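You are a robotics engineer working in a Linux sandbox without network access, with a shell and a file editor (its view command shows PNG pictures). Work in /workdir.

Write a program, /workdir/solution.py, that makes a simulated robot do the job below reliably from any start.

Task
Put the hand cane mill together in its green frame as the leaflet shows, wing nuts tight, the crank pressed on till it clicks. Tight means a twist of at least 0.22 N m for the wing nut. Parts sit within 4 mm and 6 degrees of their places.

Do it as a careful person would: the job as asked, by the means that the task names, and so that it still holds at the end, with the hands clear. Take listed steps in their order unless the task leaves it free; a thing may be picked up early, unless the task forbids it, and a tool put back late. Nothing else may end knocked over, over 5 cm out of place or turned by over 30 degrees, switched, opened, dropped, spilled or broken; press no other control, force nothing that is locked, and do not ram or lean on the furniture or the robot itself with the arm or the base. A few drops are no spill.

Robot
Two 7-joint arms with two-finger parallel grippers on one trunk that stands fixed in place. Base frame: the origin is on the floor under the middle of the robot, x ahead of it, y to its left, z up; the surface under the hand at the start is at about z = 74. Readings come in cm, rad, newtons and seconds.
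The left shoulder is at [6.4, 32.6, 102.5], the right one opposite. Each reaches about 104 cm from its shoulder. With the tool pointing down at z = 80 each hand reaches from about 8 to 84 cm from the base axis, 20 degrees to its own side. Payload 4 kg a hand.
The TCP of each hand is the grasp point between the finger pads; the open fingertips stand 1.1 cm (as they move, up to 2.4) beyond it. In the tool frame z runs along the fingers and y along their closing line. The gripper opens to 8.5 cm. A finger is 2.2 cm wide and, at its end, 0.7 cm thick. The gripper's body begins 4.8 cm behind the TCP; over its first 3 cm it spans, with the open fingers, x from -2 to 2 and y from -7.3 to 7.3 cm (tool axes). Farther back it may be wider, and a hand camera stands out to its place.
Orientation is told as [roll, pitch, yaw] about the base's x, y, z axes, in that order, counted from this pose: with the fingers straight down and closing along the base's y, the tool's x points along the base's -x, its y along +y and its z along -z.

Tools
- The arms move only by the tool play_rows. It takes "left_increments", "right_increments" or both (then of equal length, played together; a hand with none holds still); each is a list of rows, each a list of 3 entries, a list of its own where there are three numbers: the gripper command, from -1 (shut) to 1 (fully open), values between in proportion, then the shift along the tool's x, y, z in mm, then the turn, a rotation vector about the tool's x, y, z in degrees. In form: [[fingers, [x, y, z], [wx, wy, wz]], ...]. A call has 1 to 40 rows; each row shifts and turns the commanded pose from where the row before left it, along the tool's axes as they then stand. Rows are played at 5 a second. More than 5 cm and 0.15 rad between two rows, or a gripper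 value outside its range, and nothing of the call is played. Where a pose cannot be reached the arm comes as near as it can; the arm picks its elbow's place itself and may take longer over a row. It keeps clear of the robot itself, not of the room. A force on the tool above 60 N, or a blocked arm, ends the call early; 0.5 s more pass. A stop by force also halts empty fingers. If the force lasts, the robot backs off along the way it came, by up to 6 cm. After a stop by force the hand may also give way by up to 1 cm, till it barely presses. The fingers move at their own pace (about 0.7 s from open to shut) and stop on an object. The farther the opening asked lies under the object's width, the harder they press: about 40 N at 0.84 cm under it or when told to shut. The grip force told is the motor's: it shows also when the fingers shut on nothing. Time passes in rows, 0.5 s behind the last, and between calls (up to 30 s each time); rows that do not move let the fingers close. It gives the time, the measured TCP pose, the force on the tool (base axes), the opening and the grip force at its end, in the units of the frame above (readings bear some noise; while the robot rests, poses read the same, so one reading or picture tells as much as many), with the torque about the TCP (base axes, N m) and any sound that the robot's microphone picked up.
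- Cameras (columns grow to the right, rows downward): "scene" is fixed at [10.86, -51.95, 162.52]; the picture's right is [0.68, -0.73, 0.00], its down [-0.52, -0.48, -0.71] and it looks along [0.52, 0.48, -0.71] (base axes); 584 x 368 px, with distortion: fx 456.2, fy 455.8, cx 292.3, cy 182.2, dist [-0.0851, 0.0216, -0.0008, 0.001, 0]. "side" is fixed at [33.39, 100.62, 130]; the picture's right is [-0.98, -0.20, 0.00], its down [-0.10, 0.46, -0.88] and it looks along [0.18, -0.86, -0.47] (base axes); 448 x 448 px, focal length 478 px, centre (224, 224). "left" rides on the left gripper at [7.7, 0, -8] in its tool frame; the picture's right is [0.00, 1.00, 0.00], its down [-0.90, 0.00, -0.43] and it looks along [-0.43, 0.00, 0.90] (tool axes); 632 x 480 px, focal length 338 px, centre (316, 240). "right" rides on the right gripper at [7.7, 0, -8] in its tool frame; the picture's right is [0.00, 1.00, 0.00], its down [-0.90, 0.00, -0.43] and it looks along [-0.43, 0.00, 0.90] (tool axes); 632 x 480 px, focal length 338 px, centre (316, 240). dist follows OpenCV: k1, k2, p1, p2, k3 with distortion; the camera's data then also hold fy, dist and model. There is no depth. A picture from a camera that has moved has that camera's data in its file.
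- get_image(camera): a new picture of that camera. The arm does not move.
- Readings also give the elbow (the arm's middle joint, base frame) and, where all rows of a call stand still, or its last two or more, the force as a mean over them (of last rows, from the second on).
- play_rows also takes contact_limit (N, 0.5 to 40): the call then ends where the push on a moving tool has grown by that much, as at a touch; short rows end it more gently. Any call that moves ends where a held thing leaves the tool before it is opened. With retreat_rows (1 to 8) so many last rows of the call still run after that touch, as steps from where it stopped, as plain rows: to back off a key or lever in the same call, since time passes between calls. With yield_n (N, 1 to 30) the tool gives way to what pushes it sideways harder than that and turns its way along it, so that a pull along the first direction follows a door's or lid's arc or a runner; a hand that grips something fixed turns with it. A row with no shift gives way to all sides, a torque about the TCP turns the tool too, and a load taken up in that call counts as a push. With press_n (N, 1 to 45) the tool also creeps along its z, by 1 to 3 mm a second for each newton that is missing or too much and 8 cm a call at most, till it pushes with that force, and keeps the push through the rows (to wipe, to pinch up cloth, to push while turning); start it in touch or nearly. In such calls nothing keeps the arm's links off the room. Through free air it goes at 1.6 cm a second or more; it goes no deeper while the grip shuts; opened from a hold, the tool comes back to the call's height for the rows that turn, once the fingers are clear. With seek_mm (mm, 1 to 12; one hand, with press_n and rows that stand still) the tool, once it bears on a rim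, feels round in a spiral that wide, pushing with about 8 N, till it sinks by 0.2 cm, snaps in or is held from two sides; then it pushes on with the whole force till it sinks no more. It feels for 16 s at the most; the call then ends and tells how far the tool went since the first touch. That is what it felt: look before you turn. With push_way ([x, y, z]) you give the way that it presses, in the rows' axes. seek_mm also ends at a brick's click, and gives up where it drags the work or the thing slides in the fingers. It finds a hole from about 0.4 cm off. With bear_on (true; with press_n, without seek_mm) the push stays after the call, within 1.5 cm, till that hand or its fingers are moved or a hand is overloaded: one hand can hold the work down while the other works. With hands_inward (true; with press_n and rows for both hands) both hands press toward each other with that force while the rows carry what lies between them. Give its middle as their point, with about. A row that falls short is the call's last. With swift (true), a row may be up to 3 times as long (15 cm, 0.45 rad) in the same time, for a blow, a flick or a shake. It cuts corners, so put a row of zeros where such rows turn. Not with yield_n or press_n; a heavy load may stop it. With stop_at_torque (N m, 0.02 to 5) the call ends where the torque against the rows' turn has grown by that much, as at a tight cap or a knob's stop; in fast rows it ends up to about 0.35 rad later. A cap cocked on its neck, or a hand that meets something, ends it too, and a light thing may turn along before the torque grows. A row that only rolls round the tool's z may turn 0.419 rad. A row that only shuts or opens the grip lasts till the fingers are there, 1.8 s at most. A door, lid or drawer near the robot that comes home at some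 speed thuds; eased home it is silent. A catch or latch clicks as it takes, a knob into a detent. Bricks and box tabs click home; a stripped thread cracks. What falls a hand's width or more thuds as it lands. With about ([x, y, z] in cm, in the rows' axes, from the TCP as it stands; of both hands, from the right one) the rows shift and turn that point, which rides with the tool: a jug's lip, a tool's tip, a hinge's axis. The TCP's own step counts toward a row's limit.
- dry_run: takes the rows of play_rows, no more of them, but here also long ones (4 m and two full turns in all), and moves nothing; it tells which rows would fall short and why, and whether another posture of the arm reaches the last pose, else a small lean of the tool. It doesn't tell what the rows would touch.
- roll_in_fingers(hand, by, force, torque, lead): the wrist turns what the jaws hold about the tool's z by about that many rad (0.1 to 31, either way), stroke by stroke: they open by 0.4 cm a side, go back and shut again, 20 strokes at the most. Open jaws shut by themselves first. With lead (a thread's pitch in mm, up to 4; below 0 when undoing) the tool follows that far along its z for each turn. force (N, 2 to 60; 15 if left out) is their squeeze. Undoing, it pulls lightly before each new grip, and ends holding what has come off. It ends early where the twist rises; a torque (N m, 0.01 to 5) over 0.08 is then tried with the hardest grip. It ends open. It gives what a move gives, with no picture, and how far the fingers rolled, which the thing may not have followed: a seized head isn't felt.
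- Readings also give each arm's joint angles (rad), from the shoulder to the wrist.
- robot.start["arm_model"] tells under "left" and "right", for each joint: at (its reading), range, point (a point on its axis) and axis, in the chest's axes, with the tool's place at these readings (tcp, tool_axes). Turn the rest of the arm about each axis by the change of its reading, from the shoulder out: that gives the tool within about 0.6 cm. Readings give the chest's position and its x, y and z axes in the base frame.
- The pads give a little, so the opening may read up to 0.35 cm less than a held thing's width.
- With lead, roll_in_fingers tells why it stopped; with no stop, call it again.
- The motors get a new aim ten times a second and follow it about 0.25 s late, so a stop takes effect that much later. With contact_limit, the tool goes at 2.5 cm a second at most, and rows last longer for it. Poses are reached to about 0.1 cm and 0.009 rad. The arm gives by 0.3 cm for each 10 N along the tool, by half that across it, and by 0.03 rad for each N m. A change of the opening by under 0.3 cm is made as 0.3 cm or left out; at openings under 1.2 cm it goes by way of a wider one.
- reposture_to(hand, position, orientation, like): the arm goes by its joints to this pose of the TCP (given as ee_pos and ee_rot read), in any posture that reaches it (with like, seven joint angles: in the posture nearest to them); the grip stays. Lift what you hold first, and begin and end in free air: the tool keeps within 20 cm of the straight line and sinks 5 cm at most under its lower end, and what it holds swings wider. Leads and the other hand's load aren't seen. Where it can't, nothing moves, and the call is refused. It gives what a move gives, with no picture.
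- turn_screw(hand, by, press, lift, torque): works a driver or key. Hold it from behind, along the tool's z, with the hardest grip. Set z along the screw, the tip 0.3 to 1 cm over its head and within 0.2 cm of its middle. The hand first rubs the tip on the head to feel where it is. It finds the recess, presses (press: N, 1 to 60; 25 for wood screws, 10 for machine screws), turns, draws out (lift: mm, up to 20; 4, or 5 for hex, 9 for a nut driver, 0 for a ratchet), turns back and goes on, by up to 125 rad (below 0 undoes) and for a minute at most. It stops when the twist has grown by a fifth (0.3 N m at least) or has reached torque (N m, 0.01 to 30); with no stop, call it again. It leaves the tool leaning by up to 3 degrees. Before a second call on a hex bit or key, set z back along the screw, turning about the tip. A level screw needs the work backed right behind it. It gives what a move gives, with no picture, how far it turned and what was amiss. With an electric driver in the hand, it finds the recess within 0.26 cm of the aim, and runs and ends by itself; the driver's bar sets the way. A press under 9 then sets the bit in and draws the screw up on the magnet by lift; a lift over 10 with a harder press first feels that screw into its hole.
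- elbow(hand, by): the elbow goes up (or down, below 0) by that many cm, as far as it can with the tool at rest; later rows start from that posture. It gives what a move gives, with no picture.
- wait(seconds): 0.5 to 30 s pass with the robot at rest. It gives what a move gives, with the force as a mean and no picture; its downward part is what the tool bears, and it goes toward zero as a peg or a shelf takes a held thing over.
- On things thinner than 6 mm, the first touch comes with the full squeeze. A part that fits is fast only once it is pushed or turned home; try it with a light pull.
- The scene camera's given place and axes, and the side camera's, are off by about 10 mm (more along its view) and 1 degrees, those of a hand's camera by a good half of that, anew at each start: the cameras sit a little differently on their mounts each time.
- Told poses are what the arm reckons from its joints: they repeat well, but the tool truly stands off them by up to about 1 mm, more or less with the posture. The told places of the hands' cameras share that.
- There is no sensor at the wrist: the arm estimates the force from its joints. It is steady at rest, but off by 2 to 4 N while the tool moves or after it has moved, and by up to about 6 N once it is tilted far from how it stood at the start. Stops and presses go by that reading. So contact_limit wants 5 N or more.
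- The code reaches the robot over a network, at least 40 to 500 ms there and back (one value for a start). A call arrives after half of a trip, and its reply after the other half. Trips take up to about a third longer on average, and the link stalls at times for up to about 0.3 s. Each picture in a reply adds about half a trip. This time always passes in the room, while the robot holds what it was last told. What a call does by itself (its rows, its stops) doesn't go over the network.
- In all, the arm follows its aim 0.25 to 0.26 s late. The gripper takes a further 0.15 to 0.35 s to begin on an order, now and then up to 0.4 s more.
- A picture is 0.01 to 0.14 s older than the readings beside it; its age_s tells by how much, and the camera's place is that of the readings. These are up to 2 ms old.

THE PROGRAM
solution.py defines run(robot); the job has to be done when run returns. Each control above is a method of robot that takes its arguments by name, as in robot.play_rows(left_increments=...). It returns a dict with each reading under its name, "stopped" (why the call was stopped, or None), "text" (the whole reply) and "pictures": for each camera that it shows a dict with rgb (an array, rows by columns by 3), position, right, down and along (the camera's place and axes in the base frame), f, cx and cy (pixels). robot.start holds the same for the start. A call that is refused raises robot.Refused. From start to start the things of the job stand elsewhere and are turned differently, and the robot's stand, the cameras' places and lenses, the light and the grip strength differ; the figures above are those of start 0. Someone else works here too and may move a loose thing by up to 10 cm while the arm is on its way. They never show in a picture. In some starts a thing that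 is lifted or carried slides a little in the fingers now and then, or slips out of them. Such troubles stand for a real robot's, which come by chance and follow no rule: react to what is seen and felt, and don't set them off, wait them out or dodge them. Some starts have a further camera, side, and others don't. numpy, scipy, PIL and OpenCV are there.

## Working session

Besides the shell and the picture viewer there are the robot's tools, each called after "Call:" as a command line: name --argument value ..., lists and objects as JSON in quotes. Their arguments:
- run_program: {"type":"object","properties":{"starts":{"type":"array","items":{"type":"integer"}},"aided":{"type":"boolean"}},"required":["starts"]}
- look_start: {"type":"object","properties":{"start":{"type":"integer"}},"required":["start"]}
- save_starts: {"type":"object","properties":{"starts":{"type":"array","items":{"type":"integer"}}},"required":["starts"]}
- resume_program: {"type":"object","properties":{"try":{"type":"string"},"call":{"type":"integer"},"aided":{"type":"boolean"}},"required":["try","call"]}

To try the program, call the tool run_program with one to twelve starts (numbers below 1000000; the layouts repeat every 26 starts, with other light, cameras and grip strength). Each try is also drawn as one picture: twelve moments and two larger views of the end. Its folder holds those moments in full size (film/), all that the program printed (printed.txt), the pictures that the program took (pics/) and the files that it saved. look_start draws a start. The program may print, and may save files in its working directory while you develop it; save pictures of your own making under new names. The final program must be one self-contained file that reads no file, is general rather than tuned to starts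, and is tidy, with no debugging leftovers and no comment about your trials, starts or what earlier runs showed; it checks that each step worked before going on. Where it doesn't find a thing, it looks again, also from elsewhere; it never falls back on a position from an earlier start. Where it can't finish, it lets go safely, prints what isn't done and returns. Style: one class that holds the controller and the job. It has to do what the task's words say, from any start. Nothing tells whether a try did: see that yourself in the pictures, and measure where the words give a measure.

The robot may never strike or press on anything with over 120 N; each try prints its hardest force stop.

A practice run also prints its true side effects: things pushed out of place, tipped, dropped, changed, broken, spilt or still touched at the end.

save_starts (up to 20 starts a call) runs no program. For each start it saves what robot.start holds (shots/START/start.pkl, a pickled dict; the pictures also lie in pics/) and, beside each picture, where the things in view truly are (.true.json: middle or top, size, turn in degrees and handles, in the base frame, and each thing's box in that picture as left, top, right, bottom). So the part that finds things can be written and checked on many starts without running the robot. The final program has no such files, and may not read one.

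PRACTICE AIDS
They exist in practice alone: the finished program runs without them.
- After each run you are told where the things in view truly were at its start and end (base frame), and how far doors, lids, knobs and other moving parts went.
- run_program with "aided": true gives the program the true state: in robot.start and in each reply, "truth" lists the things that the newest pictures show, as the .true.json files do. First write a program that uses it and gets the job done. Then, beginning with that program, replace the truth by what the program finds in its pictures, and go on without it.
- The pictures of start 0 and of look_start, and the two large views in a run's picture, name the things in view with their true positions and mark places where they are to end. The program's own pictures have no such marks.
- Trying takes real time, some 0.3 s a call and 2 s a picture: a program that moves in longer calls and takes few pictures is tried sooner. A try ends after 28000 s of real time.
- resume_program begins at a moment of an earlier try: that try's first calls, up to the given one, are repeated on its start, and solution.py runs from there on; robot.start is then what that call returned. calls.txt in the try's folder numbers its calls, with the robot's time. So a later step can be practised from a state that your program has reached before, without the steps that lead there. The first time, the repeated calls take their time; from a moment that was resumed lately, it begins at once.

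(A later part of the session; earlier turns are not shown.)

Call:
run_program --starts '[7,17,8,3,5,23]' --aided true

```text
start 7: the program ran to its end; ended at 1401 s after 693 calls; force stops 0; side effects: none; picture: runs/026_start7/film.png
truly, at the start (base frame, cm): juice pan middle [76.5, 37.5, 75.6], turned 78.0 degrees; pulp strainer middle [40.7, 41.1, 75.4], turned -169.0 degrees; short roller middle [63.4, 38.7, 77.6], turned -175.0 degrees; long roller middle [55.3, 36.6, 77.6], turned -175.0 degrees; tall bearing block middle [62.5, -22.2, 76.3], turned 51.0 degrees; short bearing block middle [41.6, -30.1, 75.6], turned 144.0 degrees; tall bearing block middle [49.4, 21.3, 76.3], turned -149.0 degrees; short bearing block middle [64.8, -32.9, 75.6], turned 37.0 degrees; gear guard middle [70.6, -41.8, 79.5], turned 123.0 degrees; top bridge middle [76.3, -0.5, 75.3], turned 55.0 degrees; feed chute middle [48.0, -4.7, 75.0], turned 2.0 degrees; wing nut middle [63.1, -8.8, 74.6], turned 120.0 degrees; wing nut middle [87.4, -22.7, 74.6], turned 73.0 degrees; mill crank middle [73.6, -22.8, 75.2], turned -20.0 degrees
truly, at the end (base frame, cm): juice pan middle [62.8, 10.0, 76.6], turned 91.0 degrees; pulp strainer middle [62.8, 10.0, 78.6], turned 90.0 degrees; short roller middle [64.0, 10.7, 82.5], turned -180.0 degrees; long roller middle [64.0, 9.4, 87.1], turned -180.0 degrees; tall bearing block middle [64.0, 4.4, 84.8], turned 90.0 degrees; short bearing block middle [64.0, 4.4, 88.8], turned -90.0 degrees; tall bearing block middle [64.0, 15.7, 84.8], turned 90.0 degrees; short bearing block middle [64.0, 15.6, 88.8], turned 90.0 degrees; gear guard middle [64.0, 19.1, 84.7], turned -90.0 degrees; top bridge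 middle [64.1, 10.0, 91.8], turned 90.0 degrees; feed chute middle [48.0, -4.7, 75.0], turned 2.0 degrees; wing nut middle [65.9, 15.6, 92.3], turned 150.0 degrees; wing nut middle [62.1, 4.4, 92.3], turned -97.0 degrees; mill crank middle [73.6, -22.8, 75.2], turned -20.0 degrees; roller rest middle [59.4, 37.5, 75.9], turned -85.0 degrees
545 the wing nut isn't seen on its stud
577 the fingers missed the wings of the nut
LookupError("the wing nut can't be found")
k 11 n 693

start 17: the program ran to its end; ended at 722 s after 603 calls; force stops 0; side effects: none; picture: runs/026_start17/film.png
truly, at the start (base frame, cm): juice pan middle [73.7, 15.2, 75.6], turned 141.0 degrees; pulp strainer middle [73.2, 35.4, 75.4], turned -129.0 degrees; short roller middle [51.0, 31.1, 77.6], turned -160.0 degrees; long roller middle [43.8, 26.9, 77.6], turned -160.0 degrees; tall bearing block middle [60.6, 15.0, 76.3], turned -41.0 degrees; short bearing block middle [37.7, -1.4, 75.6], turned -23.0 degrees; tall bearing block middle [53.2, -25.6, 76.3], turned -84.0 degrees; short bearing block middle [45.2, -39.3, 75.6], turned 101.0 degrees; gear guard middle [89.1, -37.4, 79.5], turned -30.0 degrees; top bridge middle [69.5, -23.4, 75.3], turned -23.0 degrees; feed chute middle [96.6, -28.0, 75.0], turned 6.0 degrees; wing nut middle [35.9, -23.3, 74.6], turned -121.0 degrees; wing nut middle [76.6, -8.0, 74.6], turned -30.0 degrees; mill crank middle [71.7, -36.9, 75.2], turned 25.0 degrees; roller rest middle [47.4, 28.9, 75.9], turned -70.0 degrees
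truly, at the end (base frame, cm): juice pan middle [62.8, -0.1, 76.6], turned -90.0 degrees; pulp strainer middle [62.8, -0.1, 78.6], turned -90.0 degrees; short roller middle [64.0, 0.8, 82.5], turned -180.0 degrees; long roller middle [43.8, 27.0, 77.6], turned -160.0 degrees; tall bearing block middle [64.0, 5.6, 84.8], turned 90.0 degrees; short bearing block middle [37.7, -1.4, 75.6], turned -23.0 degrees; tall bearing block middle [66.1, 33.2, 75.5], turned -90.0 degrees; short bearing block middle [45.2, -39.3, 75.6], turned 101.0 degrees; gear guard middle [89.1, -37.4, 79.5], turned -30.0 degrees; top bridge middle [69.5, -23.4, 75.3], turned -23.0 degrees; feed chute middle [96.6, -28.0, 75.0], turned 6.0 degrees; wing nut middle [35.9, -23.3, 74.6], turned -121.0 degrees; wing nut middle [76.6, -8.0, 74.6], turned -30.0 degrees; mill crank middle [71.7, -36.9, 75.2], turned 25.0 degrees; roller rest middle [47.4, 28.9, 75.9], turned -70.0 degrees
150 the tall block doesn't go in
177 the tall block doesn't go in
204 the tall block doesn't go in
239 the tall block doesn't go in
264 the tall block doesn't go in
291 the tall block doesn't go in
342 the tall block doesn't sit right
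367 the tall block doesn't sit right
404 the tall block doesn't go in
431 the tall block doesn't go in
464 the tall block doesn't go in
495 the tall block doesn't go in
528 the tall block doesn't go in
563 the tall block doesn't go in
590 the tall block doesn't go in
LookupError("the tall block isn't in its place")
k 4 n 603

start 8: the program ran to its end; ended at 703 s after 349 calls; force stops 0; side effects: none; picture: runs/026_start8/film.png
truly, at the start (base frame, cm): juice pan middle [71.2, 17.3, 75.6], turned 139.0 degrees; pulp strainer middle [73.8, 39.1, 75.4], turned 139.0 degrees; short roller middle [50.3, 18.8, 77.6], turned 151.0 degrees; long roller middle [42.4, 21.5, 77.6], turned 151.0 degrees; tall bearing block middle [56.1, -14.8, 76.3], turned 176.0 degrees; short bearing block middle [63.6, -54.4, 75.6], turned 166.0 degrees; tall bearing block middle [49.8, 5.3, 76.3], turned -114.0 degrees; short bearing block middle [51.0, -20.2, 75.6], turned 167.0 degrees; gear guard middle [77.3, -40.8, 79.5], turned 118.0 degrees; top bridge middle [61.5, -26.0, 75.3], turned 159.0 degrees; feed chute middle [76.8, -9.9, 75.0], turned 90.0 degrees; wing nut middle [79.1, 1.6, 74.6], turned -134.0 degrees; wing nut middle [37.2, -19.5, 74.6], turned -98.0 degrees; mill crank middle [54.4, -39.1, 75.2], turned 25.0 degrees; roller rest middle [46.2, 20.1, 75.9], turned -119.0 degrees
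truly, at the end (base frame, cm): juice pan middle [62.9, -0.1, 76.6], turned -90.0 degrees; pulp strainer middle [62.8, 0.0, 78.6], turned 90.0 degrees; short roller middle [64.0, 0.8, 82.5], turned 180.0 degrees; long roller middle [64.0, -0.7, 87.1], turned 0.0 degrees; tall bearing block middle [64.0, -5.6, 84.8], turned 90.0 degrees; short bearing block middle [64.0, -5.6, 88.8], turned 89.0 degrees; tall bearing block middle [64.0, 5.6, 84.8], turned 90.0 degrees; short bearing block middle [64.0, 5.6, 88.8], turned 89.0 degrees; gear guard middle [63.9, 9.1, 84.7], turned -91.0 degrees; top bridge middle [64.0, 0.0, 91.8], turned 90.0 degrees; feed chute middle [76.8, -9.9, 75.0], turned 90.0 degrees; wing nut middle [72.1, 13.9, 74.6], turned -134.0 degrees; wing nut middle [37.2, -19.5, 74.6], turned -98.0 degrees; mill crank middle [54.4, -39.1, 75.2], turned 25.0 degrees; roller rest middle [46.3, 20.1, 75.9], turned -119.0 degrees
312 there is no clear way for the hand
316 there is no clear way for the hand
320 there is no clear way for the hand
324 there is no clear way for the hand
328 there is no clear way for the hand
332 there is no clear way for the hand
336 there is no clear way for the hand
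340 there is no clear way for the hand
344 there is no clear way for the hand
LookupError("the wing nut isn't in its place")
k 10 n 349

start 3: the program ran to its end; ended at 1254 s after 604 calls; force stops 0; side effects: none; picture: runs/026_start3/film.png
truly, at the start (base frame, cm): juice pan middle [75.3, 14.8, 75.6], turned 147.0 degrees; pulp strainer middle [66.4, 36.7, 75.4], turned -83.0 degrees; short roller middle [50.5, 20.0, 77.6], turned 153.0 degrees; long roller middle [42.6, 22.6, 77.6], turned 153.0 degrees; tall bearing block middle [48.4, 5.5, 76.3], turned 81.0 degrees; short bearing block middle [42.4, -15.9, 75.6], turned -123.0 degrees; tall bearing block middle [77.2, -12.9, 76.3], turned 70.0 degrees; short bearing block middle [62.2, -22.5, 75.6], turned 107.0 degrees; gear guard middle [78.5, -38.1, 79.5], turned -129.0 degrees; top bridge middle [69.0, -27.5, 75.3], turned -90.0 degrees; feed chute middle [78.9, -24.9, 75.0], turned -89.0 degrees; wing nut middle [58.3, -27.9, 74.6], turned 104.0 degrees; wing nut middle [52.6, -14.6, 74.6], turned -57.0 degrees; mill crank middle [60.9, -41.5, 75.2], turned -2.0 degrees; roller rest middle [46.5, 21.2, 75.9], turned -117.0 degrees
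truly, at the end (base frame, cm): juice pan middle [62.8, 0.0, 76.6], turned -90.0 degrees; pulp strainer middle [62.9, 0.0, 78.6], turned 90.0 degrees; short roller middle [64.0, 0.9, 82.5], turned -180.0 degrees; long roller middle [64.0, -0.5, 87.1], turned -180.0 degrees; tall bearing block middle [64.0, 5.7, 84.8], turned 90.0 degrees; short bearing block middle [64.0, -5.5, 88.8], turned -90.0 degrees; tall bearing block middle [64.0, -5.5, 84.8], turned 90.0 degrees; short bearing block middle [64.0, 5.7, 88.8], turned 90.0 degrees; gear guard middle [63.9, 9.1, 84.7], turned -90.0 degrees; top bridge middle [64.0, 0.0, 91.8], turned -90.0 degrees; feed chute middle [58.3, 0.0, 85.0], turned -90.0 degrees; wing nut middle [62.1, -5.6, 92.3], turned -44.0 degrees; wing nut middle [65.9, 5.6, 92.3], turned 134.0 degrees; mill crank middle [63.9, -12.0, 82.9], turned -180.0 degrees; roller rest middle [46.5, 21.2, 75.9], turned -117.0 degrees
445 the hand was stopped on its way
465 the hand was stopped on its way
DONE
k 14 n 604

start 5: the program ran to its end; ended at 476 s after 389 calls; force stops 0; side effects: none; picture: runs/026_start5/film.png
truly, at the start (base frame, cm): juice pan middle [76.4, 14.6, 75.6], turned 8.0 degrees; pulp strainer middle [77.6, 35.8, 75.4], turned 85.0 degrees; short roller middle [50.7, 27.9, 77.6], turned -157.0 degrees; long roller middle [43.7, 23.4, 77.6], turned -157.0 degrees; tall bearing block middle [54.7, -37.2, 76.3], turned -55.0 degrees; short bearing block middle [55.5, -13.2, 75.6], turned 122.0 degrees; tall bearing block middle [49.3, -10.3, 76.3], turned -131.0 degrees; short bearing block middle [46.7, -26.6, 75.6], turned 95.0 degrees; gear guard middle [70.3, -50.2, 79.5], turned 167.0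 degrees; top bridge middle [71.3, -18.2, 75.3], turned -168.0 degrees; feed chute middle [83.9, -45.9, 75.0], turned -110.0 degrees; wing nut middle [52.1, -0.5, 74.6], turned 138.0 degrees; wing nut middle [34.2, -29.5, 74.6], turned 102.0 degrees; mill crank middle [56.4, -28.0, 75.2], turned -14.0 degrees; roller rest middle [47.2, 25.5, 75.9], turned -67.0 degrees
truly, at the end (base frame, cm): juice pan middle [62.8, 0.0, 76.6], turned -90.0 degrees; pulp strainer middle [62.8, 0.0, 78.6], turned 91.0 degrees; short roller middle [64.0, 0.8, 82.5], turned -180.0 degrees; long roller middle [43.7, 23.4, 77.6], turned -157.0 degrees; tall bearing block middle [54.7, -37.2, 76.3], turned -55.0 degrees; short bearing block middle [55.5, -13.2, 75.6], turned 122.0 degrees; tall bearing block middle [43.5, -15.0, 75.5], turned 92.0 degrees; short bearing block middle [46.7, -26.6, 75.6], turned 95.0 degrees; gear guard middle [70.3, -50.2, 79.5], turned 167.0 degrees; top bridge middle [71.3, -18.2, 75.3], turned -168.0 degrees; feed chute middle [83.9, -45.9, 75.0], turned -110.0 degrees; wing nut middle [52.1, -0.5, 74.6], turned 138.0 degrees; wing nut middle [34.2, -29.5, 74.6], turned 102.0 degrees; mill crank middle [56.4, -28.0, 75.2], turned -14.0 degrees; roller rest middle [47.2, 25.5, 75.9], turned -67.0 degrees
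158 the tall block doesn't go in
183 the tall block doesn't go in
208 the tall block doesn't go in
237 the tall block doesn't go in
262 the tall block doesn't go in
295 the tall block doesn't go in
322 the tall block doesn't go in
349 the tall block doesn't go in
376 the tall block doesn't go in
LookupError("the tall block isn't in its place")
k 3 n 389

start 23: the program ran to its end; ended at 573 s after 218 calls; force stops 0; side effects: none; picture: runs/026_start23/film.png
truly, at the start (base frame, cm): juice pan middle [74.6, 28.4, 75.6], turned -175.0 degrees; pulp strainer middle [91.3, 44.5, 75.4], turned -104.0 degrees; short roller middle [60.3, 37.6, 77.6], turned -155.0 degrees; long roller middle [53.4, 32.9, 77.6], turned -155.0 degrees; tall bearing block middle [52.6, 6.2, 76.3], turned 151.0 degrees; short bearing block middle [59.4, -33.0, 75.6], turned 2.0 degrees; tall bearing block middle [53.2, -32.6, 76.3], turned -115.0 degrees; short bearing block middle [53.7, -13.1, 75.6], turned -142.0 degrees; gear guard middle [69.2, -33.5, 79.5], turned 96.0 degrees; top bridge middle [68.1, -45.1, 75.3], turned -173.0 degrees; feed chute middle [94.4, -25.1, 75.0], turned -170.0 degrees; wing nut middle [55.4, 19.5, 74.6], turned 151.0 degrees; wing nut middle [80.1, -21.2, 74.6], turned 105.0 degrees; mill crank middle [63.3, -24.2, 75.2], turned 10.0 degrees; roller rest middle [56.9, 35.1, 75.9], turned -65.0 degrees
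truly, at the end (base frame, cm): juice pan middle [62.8, 10.0, 76.6], turned -91.0 degrees; pulp strainer middle [91.3, 44.5, 75.4], turned -104.0 degrees; short roller middle [60.3, 37.6, 77.6], turned -155.0 degrees; long roller middle [53.4, 32.9, 77.6], turned -155.0 degrees; tall bearing block middle [52.6, 6.2, 76.3], turned 151.0 degrees; short bearing block middle [59.4, -33.0, 75.6], turned 2.0 degrees; tall bearing block middle [53.2, -32.6, 76.3], turned -115.0 degrees; short bearing block middle [53.7, -13.1, 75.6], turned -142.0 degrees; gear guard middle [69.2, -33.5, 79.5], turned 96.0 degrees; top bridge middle [68.1, -45.1, 75.3], turned -173.0 degrees; feed chute middle [94.4, -25.1, 75.0], turned -170.0 degrees; wing nut middle [55.4, 19.5, 74.6], turned 151.0 degrees; wing nut middle [80.1, -21.2, 74.6], turned 105.0 degrees; mill crank middle [63.3, -24.2, 75.2], turned 10.0 degrees; roller rest middle [56.9, 35.1, 75.9], turned -65.0 degrees
57 the hand was stopped on its way
157 no grip takes the pulp strainer to its place
164 no grip takes the pulp strainer to its place
171 no grip takes the pulp strainer to its place
178 no grip takes the pulp strainer to its place
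185 no grip takes the pulp strainer to its place
192 no grip takes the pulp strainer to its place
199 no grip takes the pulp strainer to its place
206 no grip takes the pulp strainer to its place
213 no grip takes the pulp strainer to its place
LookupError("the pulp strainer isn't in its place")
k 1 n 218
```

```bash
cd /workdir; grep -h "CAL" runs/026_start*/log.txt | cut -c1-140; awk '$1>=116 && $1<=160' runs/026_start5/log.txt | cut -c1-175 | grep -v STATE
```

```text
21 t42 CAL left [ 0.01 -0.02  0.87] [-0.57 -0.14 -0.39] [63.97 -0.06 74.1 ] -0.03
43 t77 CAL right [ 0.26 -0.42  0.14] [ 0.53  0.1  -0.14] [63.92  0.03 74.  ] -0.01
21 t44 CAL left [0.1  0.37 0.42] [ 0.09 -0.21 -0.29] [63.97  9.95 74.02] 0.01
42 t75 CAL right [ 0.61 -0.35 -0.6 ] [0.38 0.4  0.44] [63.96  9.91 73.96] -0.01
21 t48 CAL left [-0.16  0.44 -1.24] [0.05 0.01 0.72] [63.95  0.01 74.04] 0.0
43 t90 CAL right [-0.15 -0.63 -0.75] [-0.04 -0.1  -0.22] [64.09  0.04 73.99] -0.13
21 t42 CAL left [ 0.08 -0.18 -1.59] [-0.57  0.09  0.14] [63.93  0.08 74.07] -0.0
43 t76 CAL right [-0.24 -0.32  0.37] [0.33 0.4  0.  ] [64.04  0.09 74.01] 0.02
21 t50 CAL left [-0.26  0.05 -0.61] [-0.71  0.64  0.75] [63.95 10.01 74.1 ] 0.02
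42 t86 CAL right [ 0.28 -0.55 -0.26] [-0.41  0.18  0.05] [63.98  9.99 73.96] -0.01
21 t48 CAL left [0.22 0.1  0.1 ] [ 0.31  0.67 -0.55] [63.88 -0.02 74.18] -0.04
43 t90 CAL right [-0.56 -0.16  0.66] [0.11 0.15 0.22] [63.91 -0.04 73.96] 0.0
116 t225   rows 10 {'contact_limit': 8} [63.96, 0.81, 83.74] F [0.7, 1.7, -4.7] T 0.06 w 4.35 
117 t225  grip short roller q0.59 L1169 d [ 0.    0.01 -0.  ] [ 0.   -0.   -0.01] w 4.35
117 t225  drift q0.70 L5483 [-0.03 -0.08  0.04] [ 0.06  0.05 -0.  ]
117 t225  off seat [ 0.03 -0.04  0.01] [ 0.05 -0.37  0.02]
120 t227  drift q0.82 L4612 [-0.03 -0.07  0.02] [ 0.14  0.02 -0.01]
120 t227 SITS short roller True q0.68 L957 [0.03 0.   0.02] [-0.1   0.    0.06]
120 t227 PLAN tall block right  w2.1 cost4.2 legs1 lean30@139 cam139 -> lean30@0 cam-0 [63.99  5.68 82.46] cpu1.6
122 t234  route left True [ 56.    52.   102.04] err [0.29 0.43] cpu0.0 7s [-0.55  0.39 -0.27  1.49  0.13  1.01 -0.1 ]
124 t241  route right True [ 53.39 -13.77  87.4 ] err [0.14 0.27] cpu0.0 7s [-0.3   1.17 -1.18  1.18  0.53  1.47  1.76]
125 t241  place tall block True q0.67 L726 [ 49.3  -10.3   76.27] d [-0.03  0.03  0.  ] [ 0.01 -0.01 -0.03]
126 t245   rows 11 {'contact_limit': 7} [51.45, -12.16, 83.1] F [0.1, -1.1, 1.0] T 0.13 w 3.29 
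127 t245  place tall block True q0.78 L891 [ 49.29 -10.28  76.38] d [ 0.03 -0.01  0.11] [-0.03 -0.13 -0.18]
128 t247   rows 7 {'contact_limit': 7} [50.09, -11.1, 80.21] F [0.1, -1.3, 0.3] T 0.19 w 3.29 
129 t248   rows 3 {'contact_limit': 7} [50.04, -10.87, 79.81] F [0.7, -1.3, 0.6] T 0.04 w 3.29 
131 t251   rows 5 {'contact_limit': 25} [50.08, -10.9, 81.78] F [0.3, -1.9, -2.5] T -0.03 w 2.07 
132 t251  grip tall block q0.77 L998 d [ 0.05 -0.02  0.06] [ 0.   -0.2  -0.01] w 2.07
132 t251 PLAN tall block right held w2.1 cost3.8 legs1 lean30@139 cam139 -> lean30@0 cam-0 [63.99  5.68 82.46] cpu0.2
134 t259  route right True [63.01  5.64 98.65] err [0.19 0.56] cpu0.1 8s [ 0.61  0.7  -0.28  1.2   0.68  0.96 -1.09]
135 t259  grip tall block q0.63 L998 d [-0. -0. -0.] [ 0.   -0.01 -0.  ] w 2.07
135 t259  drift q0.81 L2063 [ 0.05 -0.01 -0.03] [ 0.01  0.02 -0.01]
135 t259  off seat [-0.17  0.03 10.57] [ 0.14 -0.33  0.42]
136 t261   rows 5 {'contact_limit': 8} [63.07, 5.62, 96.44] F [1.7, -0.9, -1.7] T 0.19 w 2.07 
137 t261  grip tall block q0.61 L998 d [-0. -0. -0.] [-0.   -0.01 -0.  ] w 2.07
137 t261  drift q0.81 L2380 [ 0.05 -0.02 -0.  ] [-0.    0.02  0.  ]
137 t261  off seat [ 0.01 -0.06  8.27] [-0.3   0.11 -0.1 ]
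138 t268   rows 30 {'contact_limit': 8} [63.03, 5.65, 88.32] F [5.4, -3.2, 1.7] T 0.34 w 2.07 
139 t268  grip tall block q0.69 L839 d [ 0.21  0.01 -0.17] [ 0.04 10.34  0.17] w 2.07
139 t268  drift q0.88 L2887 [ 0.04 -0.02  0.  ] [0.03 0.07 0.01]
139 t268  off seat [0.88 0.06 0.52] [  0.45 -10.51  -0.26]
141 t270  grip tall block q0.65 L1106 d [ 0. -0.  0.] [ 0. -0.  0.] w 2.07
141 t270  drift q0.83 L2275 [ 0.07 -0.   -0.01] [ 0.04  0.03 -0.03]
141 t270  off seat [0.85 0.06 8.41] [  0.48 -10.19  -0.27]
143 t271  grip tall block q0.68 L1122 d [ 0. -0.  0.] [0. 0. 0.] w 2.07
143 t271  drift q0.84 L2966 [ 0.06 -0.02 -0.02] [ 0.03  0.1  -0.04]
143 t271  off seat [-0.03  0.01  8.24] [ 0.2   0.05 -0.19]
145 t272  grip tall block q0.67 L1122 d [-0.  0. -0.] [-0. -0.  0.] w 2.07
145 t272  drift q0.83 L2917 [ 0.07  0.   -0.02] [ 0.04  0.09 -0.04]
145 t272  off seat [ 0.07 -0.09  8.35] [-0.18 -0.43 -0.15]
146 t274   rows 30 {'contact_limit': 8} [63.19, 5.72, 96.23] F [2.6, -2.1, -2.3] T 0.11 w 2.07 stopped in row 5 (right hand): the force on the tool changed by as much as was a
147 t274  grip tall block q0.65 L1121 d [ 0. -0.  0.] [ 0.   -0.01  0.  ] w 2.07
147 t274  drift q0.84 L2972 [ 0.07  0.   -0.01] [ 0.04  0.1  -0.03]
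147 t274  off seat [0.02 0.05 8.18] [-0.27  0.34  0.31]
149 t276  grip tall block q0.64 L1121 d [ 0. -0.  0.] [ 0. -0.  0.] w 2.07
149 t276  drift q0.84 L2941 [ 0.05 -0.01 -0.02] [ 0.03  0.08 -0.05]
149 t276  off seat [-0.04  0.09  8.35] [-0.25  0.33  0.31]
151 t277  grip tall block q0.67 L1121 d [-0.  0. -0.] [-0. -0.  0.] w 2.07
151 t277  drift q0.83 L2937 [ 0.05  0.02 -0.02] [ 0.04  0.08 -0.04]
151 t277  off seat [ 0.02 -0.04  8.31] [ 0.18  0.03 -0.22]
152 t279   rows 29 {'contact_limit': 8} [63.14, 5.63, 96.21] F [2.2, -0.4, -1.2] T 0.1 w 2.07 stopped in row 5 (right hand): the force on the tool changed by as much as was as
153 t279  grip tall block q0.64 L1121 d [ 0. -0.  0.] [ 0. -0.  0.] w 2.07
153 t279  drift q0.83 L2978 [ 0.06  0.   -0.01] [ 0.02  0.09 -0.06]
153 t279  off seat [-0.01 -0.    8.16] [ 0.13  0.05 -0.19]
155 t280  grip tall block q0.64 L1121 d [-0. -0. -0.] [ 0. -0.  0.] w 2.07
155 t280  drift q0.82 L2956 [ 0.07  0.01 -0.01] [ 0.04  0.06 -0.02]
155 t280  off seat [ 0.02 -0.    8.28] [ 0.16  0.03 -0.2 ]
156 t282   rows 30 {'contact_limit': 8} [63.18, 5.64, 96.17] F [1.8, -1.2, -0.7] T 0.2 w 2.07 stopped in row 6 (right hand): the force on the tool changed by as much as was as
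157 t282  grip tall block q0.62 L1121 d [ 0. -0.  0.] [ 0. -0.  0.] w 2.07
157 t282  drift q0.83 L2984 [ 0.05 -0.    0.01] [ 0.05  0.08 -0.04]
157 t282  off seat [0.05 0.02 8.13] [0.13 0.08 0.31]
158 t283 TROUBLE the tall block doesn't go in ['File "solution.py", line 1459, in fit', 'ile "solution.py", line 1582, in advance', 'ile "solution.py", line 1415, in advance',
159 t285   wait None
160 t287   rows 7 {'contact_limit': 20} [63.08, 5.54, 98.64] F [2.0, -1.9, -1.8] T 0.33 w 2.07 
```

```bash
cd /workdir && python - <<'E'
import cv2,numpy as np
ims=[cv2.imread('runs/026_start5/o%04d.jpg'%n) for n in (137,139,141,145)]
ims=[i[150:720,174:774] for i in ims]
cv2.imwrite('tmp/a.png',np.vstack([np.hstack(ims[:2]),np.hstack(ims[2:])]))
E
awk '$1>=116 && $1<=150' runs/026_start17/log.txt | cut -c1-175 | grep "PLAN\|off seat\|rows\|grip"
```

```text
117 t235 PLAN tall block left  w2.1 cost4.3 legs1 lean30@-131 cam-131 -> lean30@-0 cam-0 [63.94  5.58 82.46] cpu1.5
122 t251   rows 10 {'contact_limit': 7} [62.5, 17.32, 83.14] F [1.1, -0.2, -0.5] T -0.21 w 3.28 
124 t254   rows 8 {'contact_limit': 7} [61.49, 15.87, 80.25] F [-1.4, 1.9, -0.5] T -0.03 w 3.28 
125 t256   rows 4 {'contact_limit': 7} [61.19, 15.72, 79.76] F [-0.7, 1.5, -2.5] T 0.19 w 3.28 
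127 t258   rows 4 {'contact_limit': 25} [61.16, 15.66, 81.77] F [0.2, -0.6, -2.6] T -0.25 w 2.09 
128 t258  grip tall block q0.70 L1037 d [0.05 0.   0.04] [0.07 0.14 0.02] w 2.09
128 t258 PLAN tall block left held w2.1 cost3.8 legs1 lean30@-131 cam-131 -> lean30@-0 cam-0 [63.94  5.58 82.46] cpu0.2
131 t266  grip tall block q0.63 L1027 d [-0.  0. -0.] [0.   0.01 0.  ] w 2.09
131 t266  off seat [-0.04  0.13 10.4 ] [-0.02  0.22 -0.09]
132 t268   rows 5 {'contact_limit': 8} [63.03, 5.53, 96.46] F [1.9, -0.9, -1.6] T 0.09 w 2.09 
133 t268  grip tall block q0.62 L1028 d [-0.  0. -0.] [0.   0.01 0.  ] w 2.09
133 t268  off seat [ 0.01 -0.03  8.28] [-0.04  0.24 -0.09]
134 t275   rows 30 {'contact_limit': 8} [63.03, 5.5, 88.22] F [-2.3, -1.2, 0.0] T -0.03 w 2.09 
135 t275  grip tall block q0.70 L858 d [ 0.14  0.01 -0.09] [-0.03  8.5   0.06] w 2.09
135 t275  off seat [ 0.79 -0.05  0.31] [ 0.01 -8.74  0.25]
137 t276  grip tall block q0.65 L1116 d [-0.  0. -0.] [-0.01  0.   -0.  ] w 2.09
137 t276  off seat [ 0.81 -0.04  8.47] [-0.   -8.77  0.41]
139 t278  grip tall block q0.61 L1132 d [-0.  0. -0.] [-0.    0.01 -0.  ] w 2.09
139 t278  off seat [-0.02 -0.02  8.34] [-0.29 -0.29 -0.09]
140 t280   rows 29 {'contact_limit': 8} [63.13, 5.53, 96.21] F [2.1, -0.2, 0.9] T -0.09 w 2.09 stopped in row 5 (left hand): the force on the tool changed by as much as was as
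141 t280  grip tall block q0.57 L1132 d [-0.  0. -0.] [-0.   -0.01  0.  ] w 2.09
141 t280  off seat [-0.   -0.03  8.06] [ 0.17  0.25 -0.09]
143 t281  grip tall block q0.59 L1132 d [ 0.  0. -0.] [-0.    0.01 -0.  ] w 2.09
143 t281  off seat [-0.   -0.03  8.32] [ 0.19  0.23 -0.09]
144 t283   rows 30 {'contact_limit': 8} [63.14, 5.54, 96.19] F [2.4, 0.1, 0.4] T -0.18 w 2.09 stopped in row 5 (left hand): the force on the tool changed by as much as was ask
145 t283  grip tall block q0.57 L1132 d [ 0.  0. -0.] [-0.   -0.01 -0.  ] w 2.09
145 t283  off seat [ 0.02 -0.01  8.06] [ 0.07  0.21 -0.08]
147 t284  grip tall block q0.58 L1132 d [ 0. -0.  0.] [ 0. -0. -0.] w 2.09
147 t284  off seat [ 0.01 -0.    8.29] [ 0.07  0.14 -0.1 ]
148 t286   rows 30 {'contact_limit': 8} [63.1, 5.54, 96.21] F [1.5, -0.7, 0.3] T -0.11 w 2.09 stopped in row 5 (left hand): the force on the tool changed by as much as was ask
149 t286  grip tall block q0.59 L1132 d [ 0. -0. -0.] [-0.  0. -0.] w 2.09
149 t286  off seat [-0.05 -0.01  8.06] [ 0.05  0.2  -0.09]
```

View /workdir/tmp/a.png

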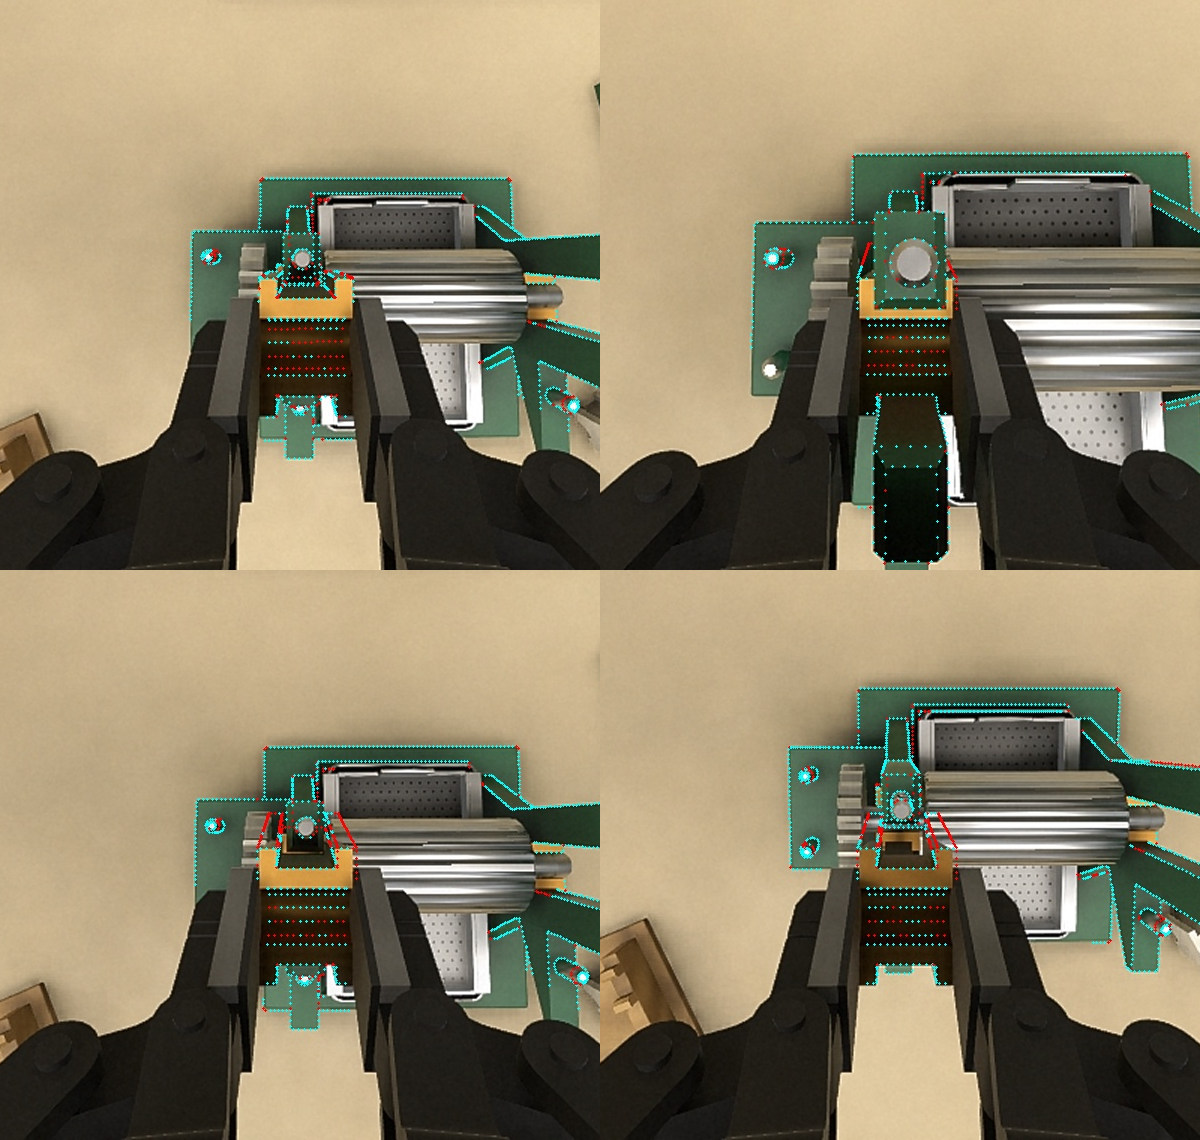

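```bash
cd /workdir && echo START8; awk '$1>=296 && $1<=316' runs/026_start8/log.txt | cut -c1-200 | grep -v STATE; echo START7; awk '$1>=515 && $1<=600' runs/026_start7/log.txt | cut -c1-200 | grep -v "STATE\|drift"; echo; grep -h "NUDGE" -A8 runs/026_start7/log.txt | cut -c1-200 | head -24
```

```text
START8
297 t601   rows 12 {'contact_limit': 7} [80.21, -0.46, 76.94] F [0.7, -0.5, 2.6] T 0.01 w 1.31 
298 t608   rows 32 {'contact_limit': 12} [72.42, 13.06, 77.12] F [2.0, -1.3, 1.1] T -0.15 w 1.31 
299 t610 FIND wing nut
300 t612  route left False [68.03 16.01 98.61] err [16.75 44.66] cpu0.1 0s [-0.14  1.05 -0.67  1.15  0.34  0.77  0.68]
302 t617  route left True [ 52.    42.   110.07] err [0.07 0.12] cpu0.0 5s [-1.12  0.51 -1.06  1.37  0.03  1.33  1.19]
303 t620   reposture_to None
305 t623  route left True [68.03 16.01 98.61] err [0.1  0.42] cpu0.0 3s [-0.09  0.64 -0.62  1.38  0.54  0.84 -0.38]
306 t623  find wing nut 1 q0.64 [72.08 13.92 74.71] [ 0.19  0.96 -0.19] [([72.1, 13.9, 74.6], -134.0, 100), ([37.2, -19.5, 74.6], -98.0, 100)]
308 t628  route left True [56.59 11.96 93.8 ] err [0.12 0.21] cpu0.0 5s [ 0.16  0.4  -0.39  2.08  1.61  0.27 -0.49]
309 t628  find wing nut 2 q0.60 [72.09 13.92 74.71] [ 0.19  0.96 -0.19] [([72.1, 13.9, 74.6], -134.0, 100), ([37.2, -19.5, 74.6], -98.0, 100)]
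309 t628 PLAN wing nut left  w3.4 cost16.5 legs3 lean4@137 cam-42 -> lean4@-90 cam90 [71.   21.99 74.91] cpu1.9
309 t628  route left False [72.33 13.69 85.62] err [17.85 58.29] cpu0.1 0s 0
311 t636  route left True [ 52.    42.   110.07] err [0.14 0.15] cpu0.0 7s [-1.62  0.68 -1.84  1.88  0.72  0.8   1.11]
312 t640   reposture_to None
312 t640  route left False [72.33 13.69 85.62] err [42.62  0.17] cpu0.1 0s [-0.51  0.42 -0.55  1.2   0.25  1.57  0.73]
312 t640 TROUBLE there is no clear way for the hand ['ile "solution.py", line 1582, in advance', 'ile "solution.py", line 1409, in advance', 'File "solution.py", line 1202, in take', 'File "solution.p
313 t642   wait None
313 t642 PLAN wing nut left  w3.4 cost16.5 legs3 lean4@137 cam-42 -> lean4@-90 cam90 [71.   21.99 74.91] cpu2.3
313 t642  route left False [72.33 13.69 85.62] err [42.59  0.23] cpu0.1 0s [-0.51  0.43 -0.55  1.2   0.25  1.57  0.73]
315 t646  route left True [ 52.    42.   110.07] err [0.03 0.  ] cpu0.0 4s [-0.51  0.43 -0.55  1.2   0.25  1.57  0.73]
316 t647   reposture_to None
316 t647  route left False [72.33 13.69 85.62] err [42.59  0.23] cpu0.1 0s [-0.51  0.43 -0.55  1.2   0.25  1.57  0.73]
316 t647 TROUBLE there is no clear way for the hand ['ile "solution.py", line 1582, in advance', 'ile "solution.py", line 1409, in advance', 'File "solution.py", line 1202, in take', 'File "solution.p
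START7
516 t1076   rows 15 {'stop_at_torque': 0.35} [61.94, 4.13, 95.44] F [-2.1, -4.3, 0.4] T 0.07 w 0.32 
518 t1078  nut q0.64 L395 [-0.02  0.01  0.19] vs hand [ 0.21  0.28 -0.2 ]
522 t1090   rows 15 {'stop_at_torque': 0.35} [61.78, 3.87, 95.19] F [-5.2, -10.5, 1.4] T -0.14 w 0.32 
526 t1101   rows 15 {'stop_at_torque': 0.35} [61.82, 3.93, 95.18] F [-5.9, -11.3, 1.8] T 0.11 w 0.32 
530 t1113   rows 15 {'stop_at_torque': 0.35} [61.81, 3.89, 95.18] F [-5.8, -9.1, -0.1] T 0.03 w 0.32 
534 t1125   rows 15 {'stop_at_torque': 0.35} [62.56, 4.96, 95.67] F [0.2, 1.7, 1.4] T -0.16 w 0.0 stopped in row 14 (left hand): the held thing left the tool; the commanded pose is now the measured on
535 t1126   rows 1 {} [62.58, 4.98, 95.67] F [-0.3, 1.5, 0.5] T -0.09 w 0.0 
536 t1127   rows 1 {} [62.56, 4.95, 95.69] F [-0.4, -0.2, -0.1] T -0.03 w 0.0 
537 t1128   rows 1 {} [62.56, 4.94, 95.69] F [0.3, 1.1, 0.3] T -0.05 w 0.0 
538 t1129   rows 1 {} [62.59, 4.98, 95.64] F [0.5, 0.5, 0.1] T 0.02 w 0.0 
539 t1130   rows 1 {} [62.56, 4.98, 95.63] F [0.2, 1.5, -0.1] T -0.04 w 0.0 
540 t1131   rows 1 {} [62.54, 4.95, 95.63] F [0.9, 0.0, 0.6] T -0.04 w 0.0 
541 t1132   rows 1 {} [62.6, 5.02, 95.62] F [0.8, 0.2, 1.2] T -0.11 w 0.0 
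542 t1133   rows 1 {} [62.53, 4.92, 95.68] F [0.9, -1.2, 0.5] T -0.16 w 0.0 
543 t1134   rows 1 {} [62.56, 4.92, 95.58] F [-0.8, -0.5, 2.0] T -0.17 w 0.0 
543 t1134  tighten False -0.17 0.06 0.0
545 t1136 TROUBLE the wing nut isn't seen on its stud ['ile "solution.py", line 1420, in advance', ' "solution.py", line 1346, in screw_down', '"solution.py", line 1563, in measure_nut', '"solution.py
546 t1138   wait None
547 t1145   rows 29 {'contact_limit': 20} [62.27, 4.44, 98.25] F [0.3, 0.2, 0.0] T -0.24 w 4.44 
547 t1145 PLAN wing nut left  w0.3 cost4.4 legs1 lean0@176 cam-120 -> lean0@167 cam0 [62.16  4.38 92.03] cpu0.5
549 t1151  route left True [ 62.18   4.38 104.26] err [0.08 0.31] cpu0.0 6s [ 0.4   0.88 -0.27  0.53  0.2   1.75  1.56]
550 t1151  place wing nut False q0.26 L259 [62.14  4.39 92.47] d [0. 0. 0.] [0. 0. 0.]
550 t1151 FIND wing nut
553 t1159  route left True [53.63  8.72 96.88] err [0.13 0.16] cpu0.0 5s [ 0.47  0.28  0.01  2.09 -0.11  0.08  0.11]
554 t1159  find wing nut 1 q0.25 [52.79 -5.8  74.66] [ 0.19  0.96 -0.19] [([65.9, 15.6, 92.3], 150.0, 0), ([62.1, 4.4, 92.3], -32.0, 0)]
556 t1164  route left True [52.13  1.71 96.52] err [0.05 0.35] cpu0.0 5s [ 0.49  0.41 -0.19  1.73  0.28  0.6   0.84]
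557 t1164  find wing nut 2 q0.30 [61.15  1.45 74.66] [ 0.19  0.96 -0.19] [([65.9, 15.6, 92.3], 150.0, 0), ([62.1, 4.4, 92.3], -32.0, 0)]
559 t1168  route left True [55.7   4.72 96.88] err [0.11 0.45] cpu0.0 5s [ 0.53  0.35  0.02  1.98 -0.07  0.12  0.07]
560 t1168  find wing nut 1 q0.39 [62.17  4.35 92.28] [-0.01  0.    1.  ] [([65.9, 15.6, 92.3], 150.0, 0), ([62.1, 4.4, 92.3], -32.0, 0)]
562 t1173  route left True [53.87 -2.21 96.52] err [0.08 0.36] cpu0.0 5s [ 0.55  0.48 -0.18  1.61  0.27  0.65  0.87]
563 t1173  find wing nut 2 q0.45 [62.13  4.36 92.28] [-0.  0.  1.] [([65.9, 15.6, 92.3], 150.0, 0), ([62.1, 4.4, 92.3], -32.0, 0)]
563 t1173 PLAN wing nut left  w0.3 cost5.3 legs1 lean0@148 cam-22 -> lean0@167 cam0 [62.16  4.38 92.03] cpu0.5
565 t1180  route left True [ 62.18   4.33 104.07] err [0.1  0.32] cpu0.0 6s [ 0.49  0.87  0.07  0.54 -0.06  1.74 -0.05]
566 t1180  place wing nut True q0.60 L208 [62.13  4.36 92.28] d [ 0. -0.  0.] [ 0.04  0.01 -8.87]
567 t1183   rows 10 {'contact_limit': 7} [62.15, 4.4, 99.01] F [-0.7, 0.3, 1.6] T 0.0 w 1.28 
568 t1183  place wing nut True q0.67 L251 [62.12  4.38 92.29] d [-0.02  0.01  0.  ] [ 0.01  0.03 -0.23]
569 t1186   rows 8 {'contact_limit': 7} [62.18, 4.32, 95.66] F [-0.1, 0.5, 1.4] T -0.09 w 1.28 
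570 t1188   rows 3 {'contact_limit': 7} [62.08, 4.38, 95.03] F [0.2, 0.2, 1.3] T -0.04 w 1.28 
572 t1192   rows 8 {'press_n': 4} [62.07, 4.48, 95.03] F [-1.8, 1.2, 5.3] T 1.3 w 1.48 
574 t1194  nut q0.34 L353 [-0.01  0.01 -0.05] vs hand [ 0.05 -0.09 -0.01]
577 t1202 TROUBLE the fingers missed the wings of the nut ['File "solution.py", line 1459, in fit', 'ile "solution.py", line 1582, in advance', 'ile "solution.py", line 1420, in advance', ' "solution.
578 t1204   wait None
578 t1204 PLAN none wing nut
578 t1204 FIND wing nut
581 t1211  route left True [59.2   5.89 98.57] err [0.1  0.13] cpu0.0 4s [ 0.45  0.45 -0.02  1.57  0.02  0.69 -0.02]
582 t1211  find wing nut 1 q0.33 [62.01  1.45 74.66] [-0.19  0.96 -0.19] [([65.9, 15.6, 92.3], 150.0, 0), ([62.1, 4.4, 92.3], -97.0, 0)]
584 t1216  route left True [52.14  1.71 96.52] err [0.09 0.29] cpu0.0 5s [ 0.42  0.41 -0.29  1.73  0.35  0.6   0.79]
585 t1216  find wing nut 2 q0.36 [62.17  4.37 92.28] [ 0.01 -0.    1.  ] [([65.9, 15.6, 92.3], 150.0, 0), ([62.1, 4.4, 92.3], -97.0, 0)]
587 t1223  route left True [53.48 16.58 93.76] err [0.14 0.39] cpu0.0 8s [-0.15  0.33 -0.49  2.21 -0.55 -0.06 -0.46]
588 t1223  find wing nut 3 q0.28 [65.19  1.86 75.08] [0. 0. 1.] [([65.9, 15.6, 92.3], 150.0, 0), ([62.1, 4.4, 92.3], -97.0, 0)]
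590 t1229  route left True [55.7   4.72 96.88] err [0.09 0.23] cpu0.0 5s [ 0.51  0.35  0.    1.98 -0.03  0.12  0.04]
591 t1229  find wing nut 1 q0.25 [52.45 -5.68 74.66] [-0.19  0.96 -0.19] [([65.9, 15.6, 92.3], 150.0, 0), ([62.1, 4.4, 92.3], -97.0, 0)]
593 t1234  route left True [53.87 -2.21 96.52] err [0.1  0.36] cpu0.0 5s [ 0.52  0.49 -0.22  1.6   0.29  0.65  0.85]
594 t1234  find wing nut 2 q0.31 [50.99 -6.17 75.08] [-0. -0.  1.] [([65.9, 15.6, 92.3], 150.0, 0), ([62.1, 4.4, 92.3], -97.0, 0)]
596 t1238  route left True [43.4   2.14 92.57] err [0.07 0.16] cpu0.0 5s [ 0.69  0.31  0.    2.03  0.    0.36 -0.  ]
597 t1238  find wing nut 1 q0.31 [56.47  1.74 75.08] [-0.  0.  1.] [([65.9, 15.6, 92.3], 150.0, 0), ([62.1, 4.4, 92.3], -97.0, 0)]
599 t1243  route left True [38.34  0.49 91.24] err [0.05 0.31] cpu0.0 5s [ 0.63  0.3  -0.24  2.12  0.42  0.33  0.7 ]
600 t1243  find wing nut 2 q0.31 [56.49  1.73 75.08] [-0. -0.  1.] [([65.9, 15.6, 92.3], 150.0, 0), ([62.1, 4.4, 92.3], -97.0, 0)]

405 t836 NUDGE ('right', array([-11.49,   9.64,   0.  ]), array([[  0.44,  -0.37,  -0.82],
       [ 89.19, -24.32,  76.86]])) cpu0.3
407 t841  route right True [ 89.19 -24.32  82.86] err [0.13 0.48] cpu0.0 5s [ 0.23  1.41 -0.56  0.26  1.12  1.25 -1.17]
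409 t846   rows 12 {'contact_limit': 7} [89.11, -24.38, 76.9] F [-1.5, 0.1, 0.4] T 0.14 w 1.28 
410 t853   rows 31 {'contact_limit': 12} [77.32, -14.37, 76.83] F [-1.5, -1.1, 1.1] T 0.17 w 1.28 
411 t855 STATE step 11
411 t855 FIND wing nut
414 t860  route right True [ 72.25 -13.77  92.57] err [0.06 0.21] cpu0.0 3s [-0.18  0.94 -1.01  1.28  1.04  0.96 -0.64]
415 t860  find wing nut 1 q0.49 [ 77.98 -14.61  74.66] [ 0.19  0.96 -0.19] [([65.9, 15.6, 92.3], 150.0, 0), ([77.9, -14.6, 74.6], 89.0, 100)]
```

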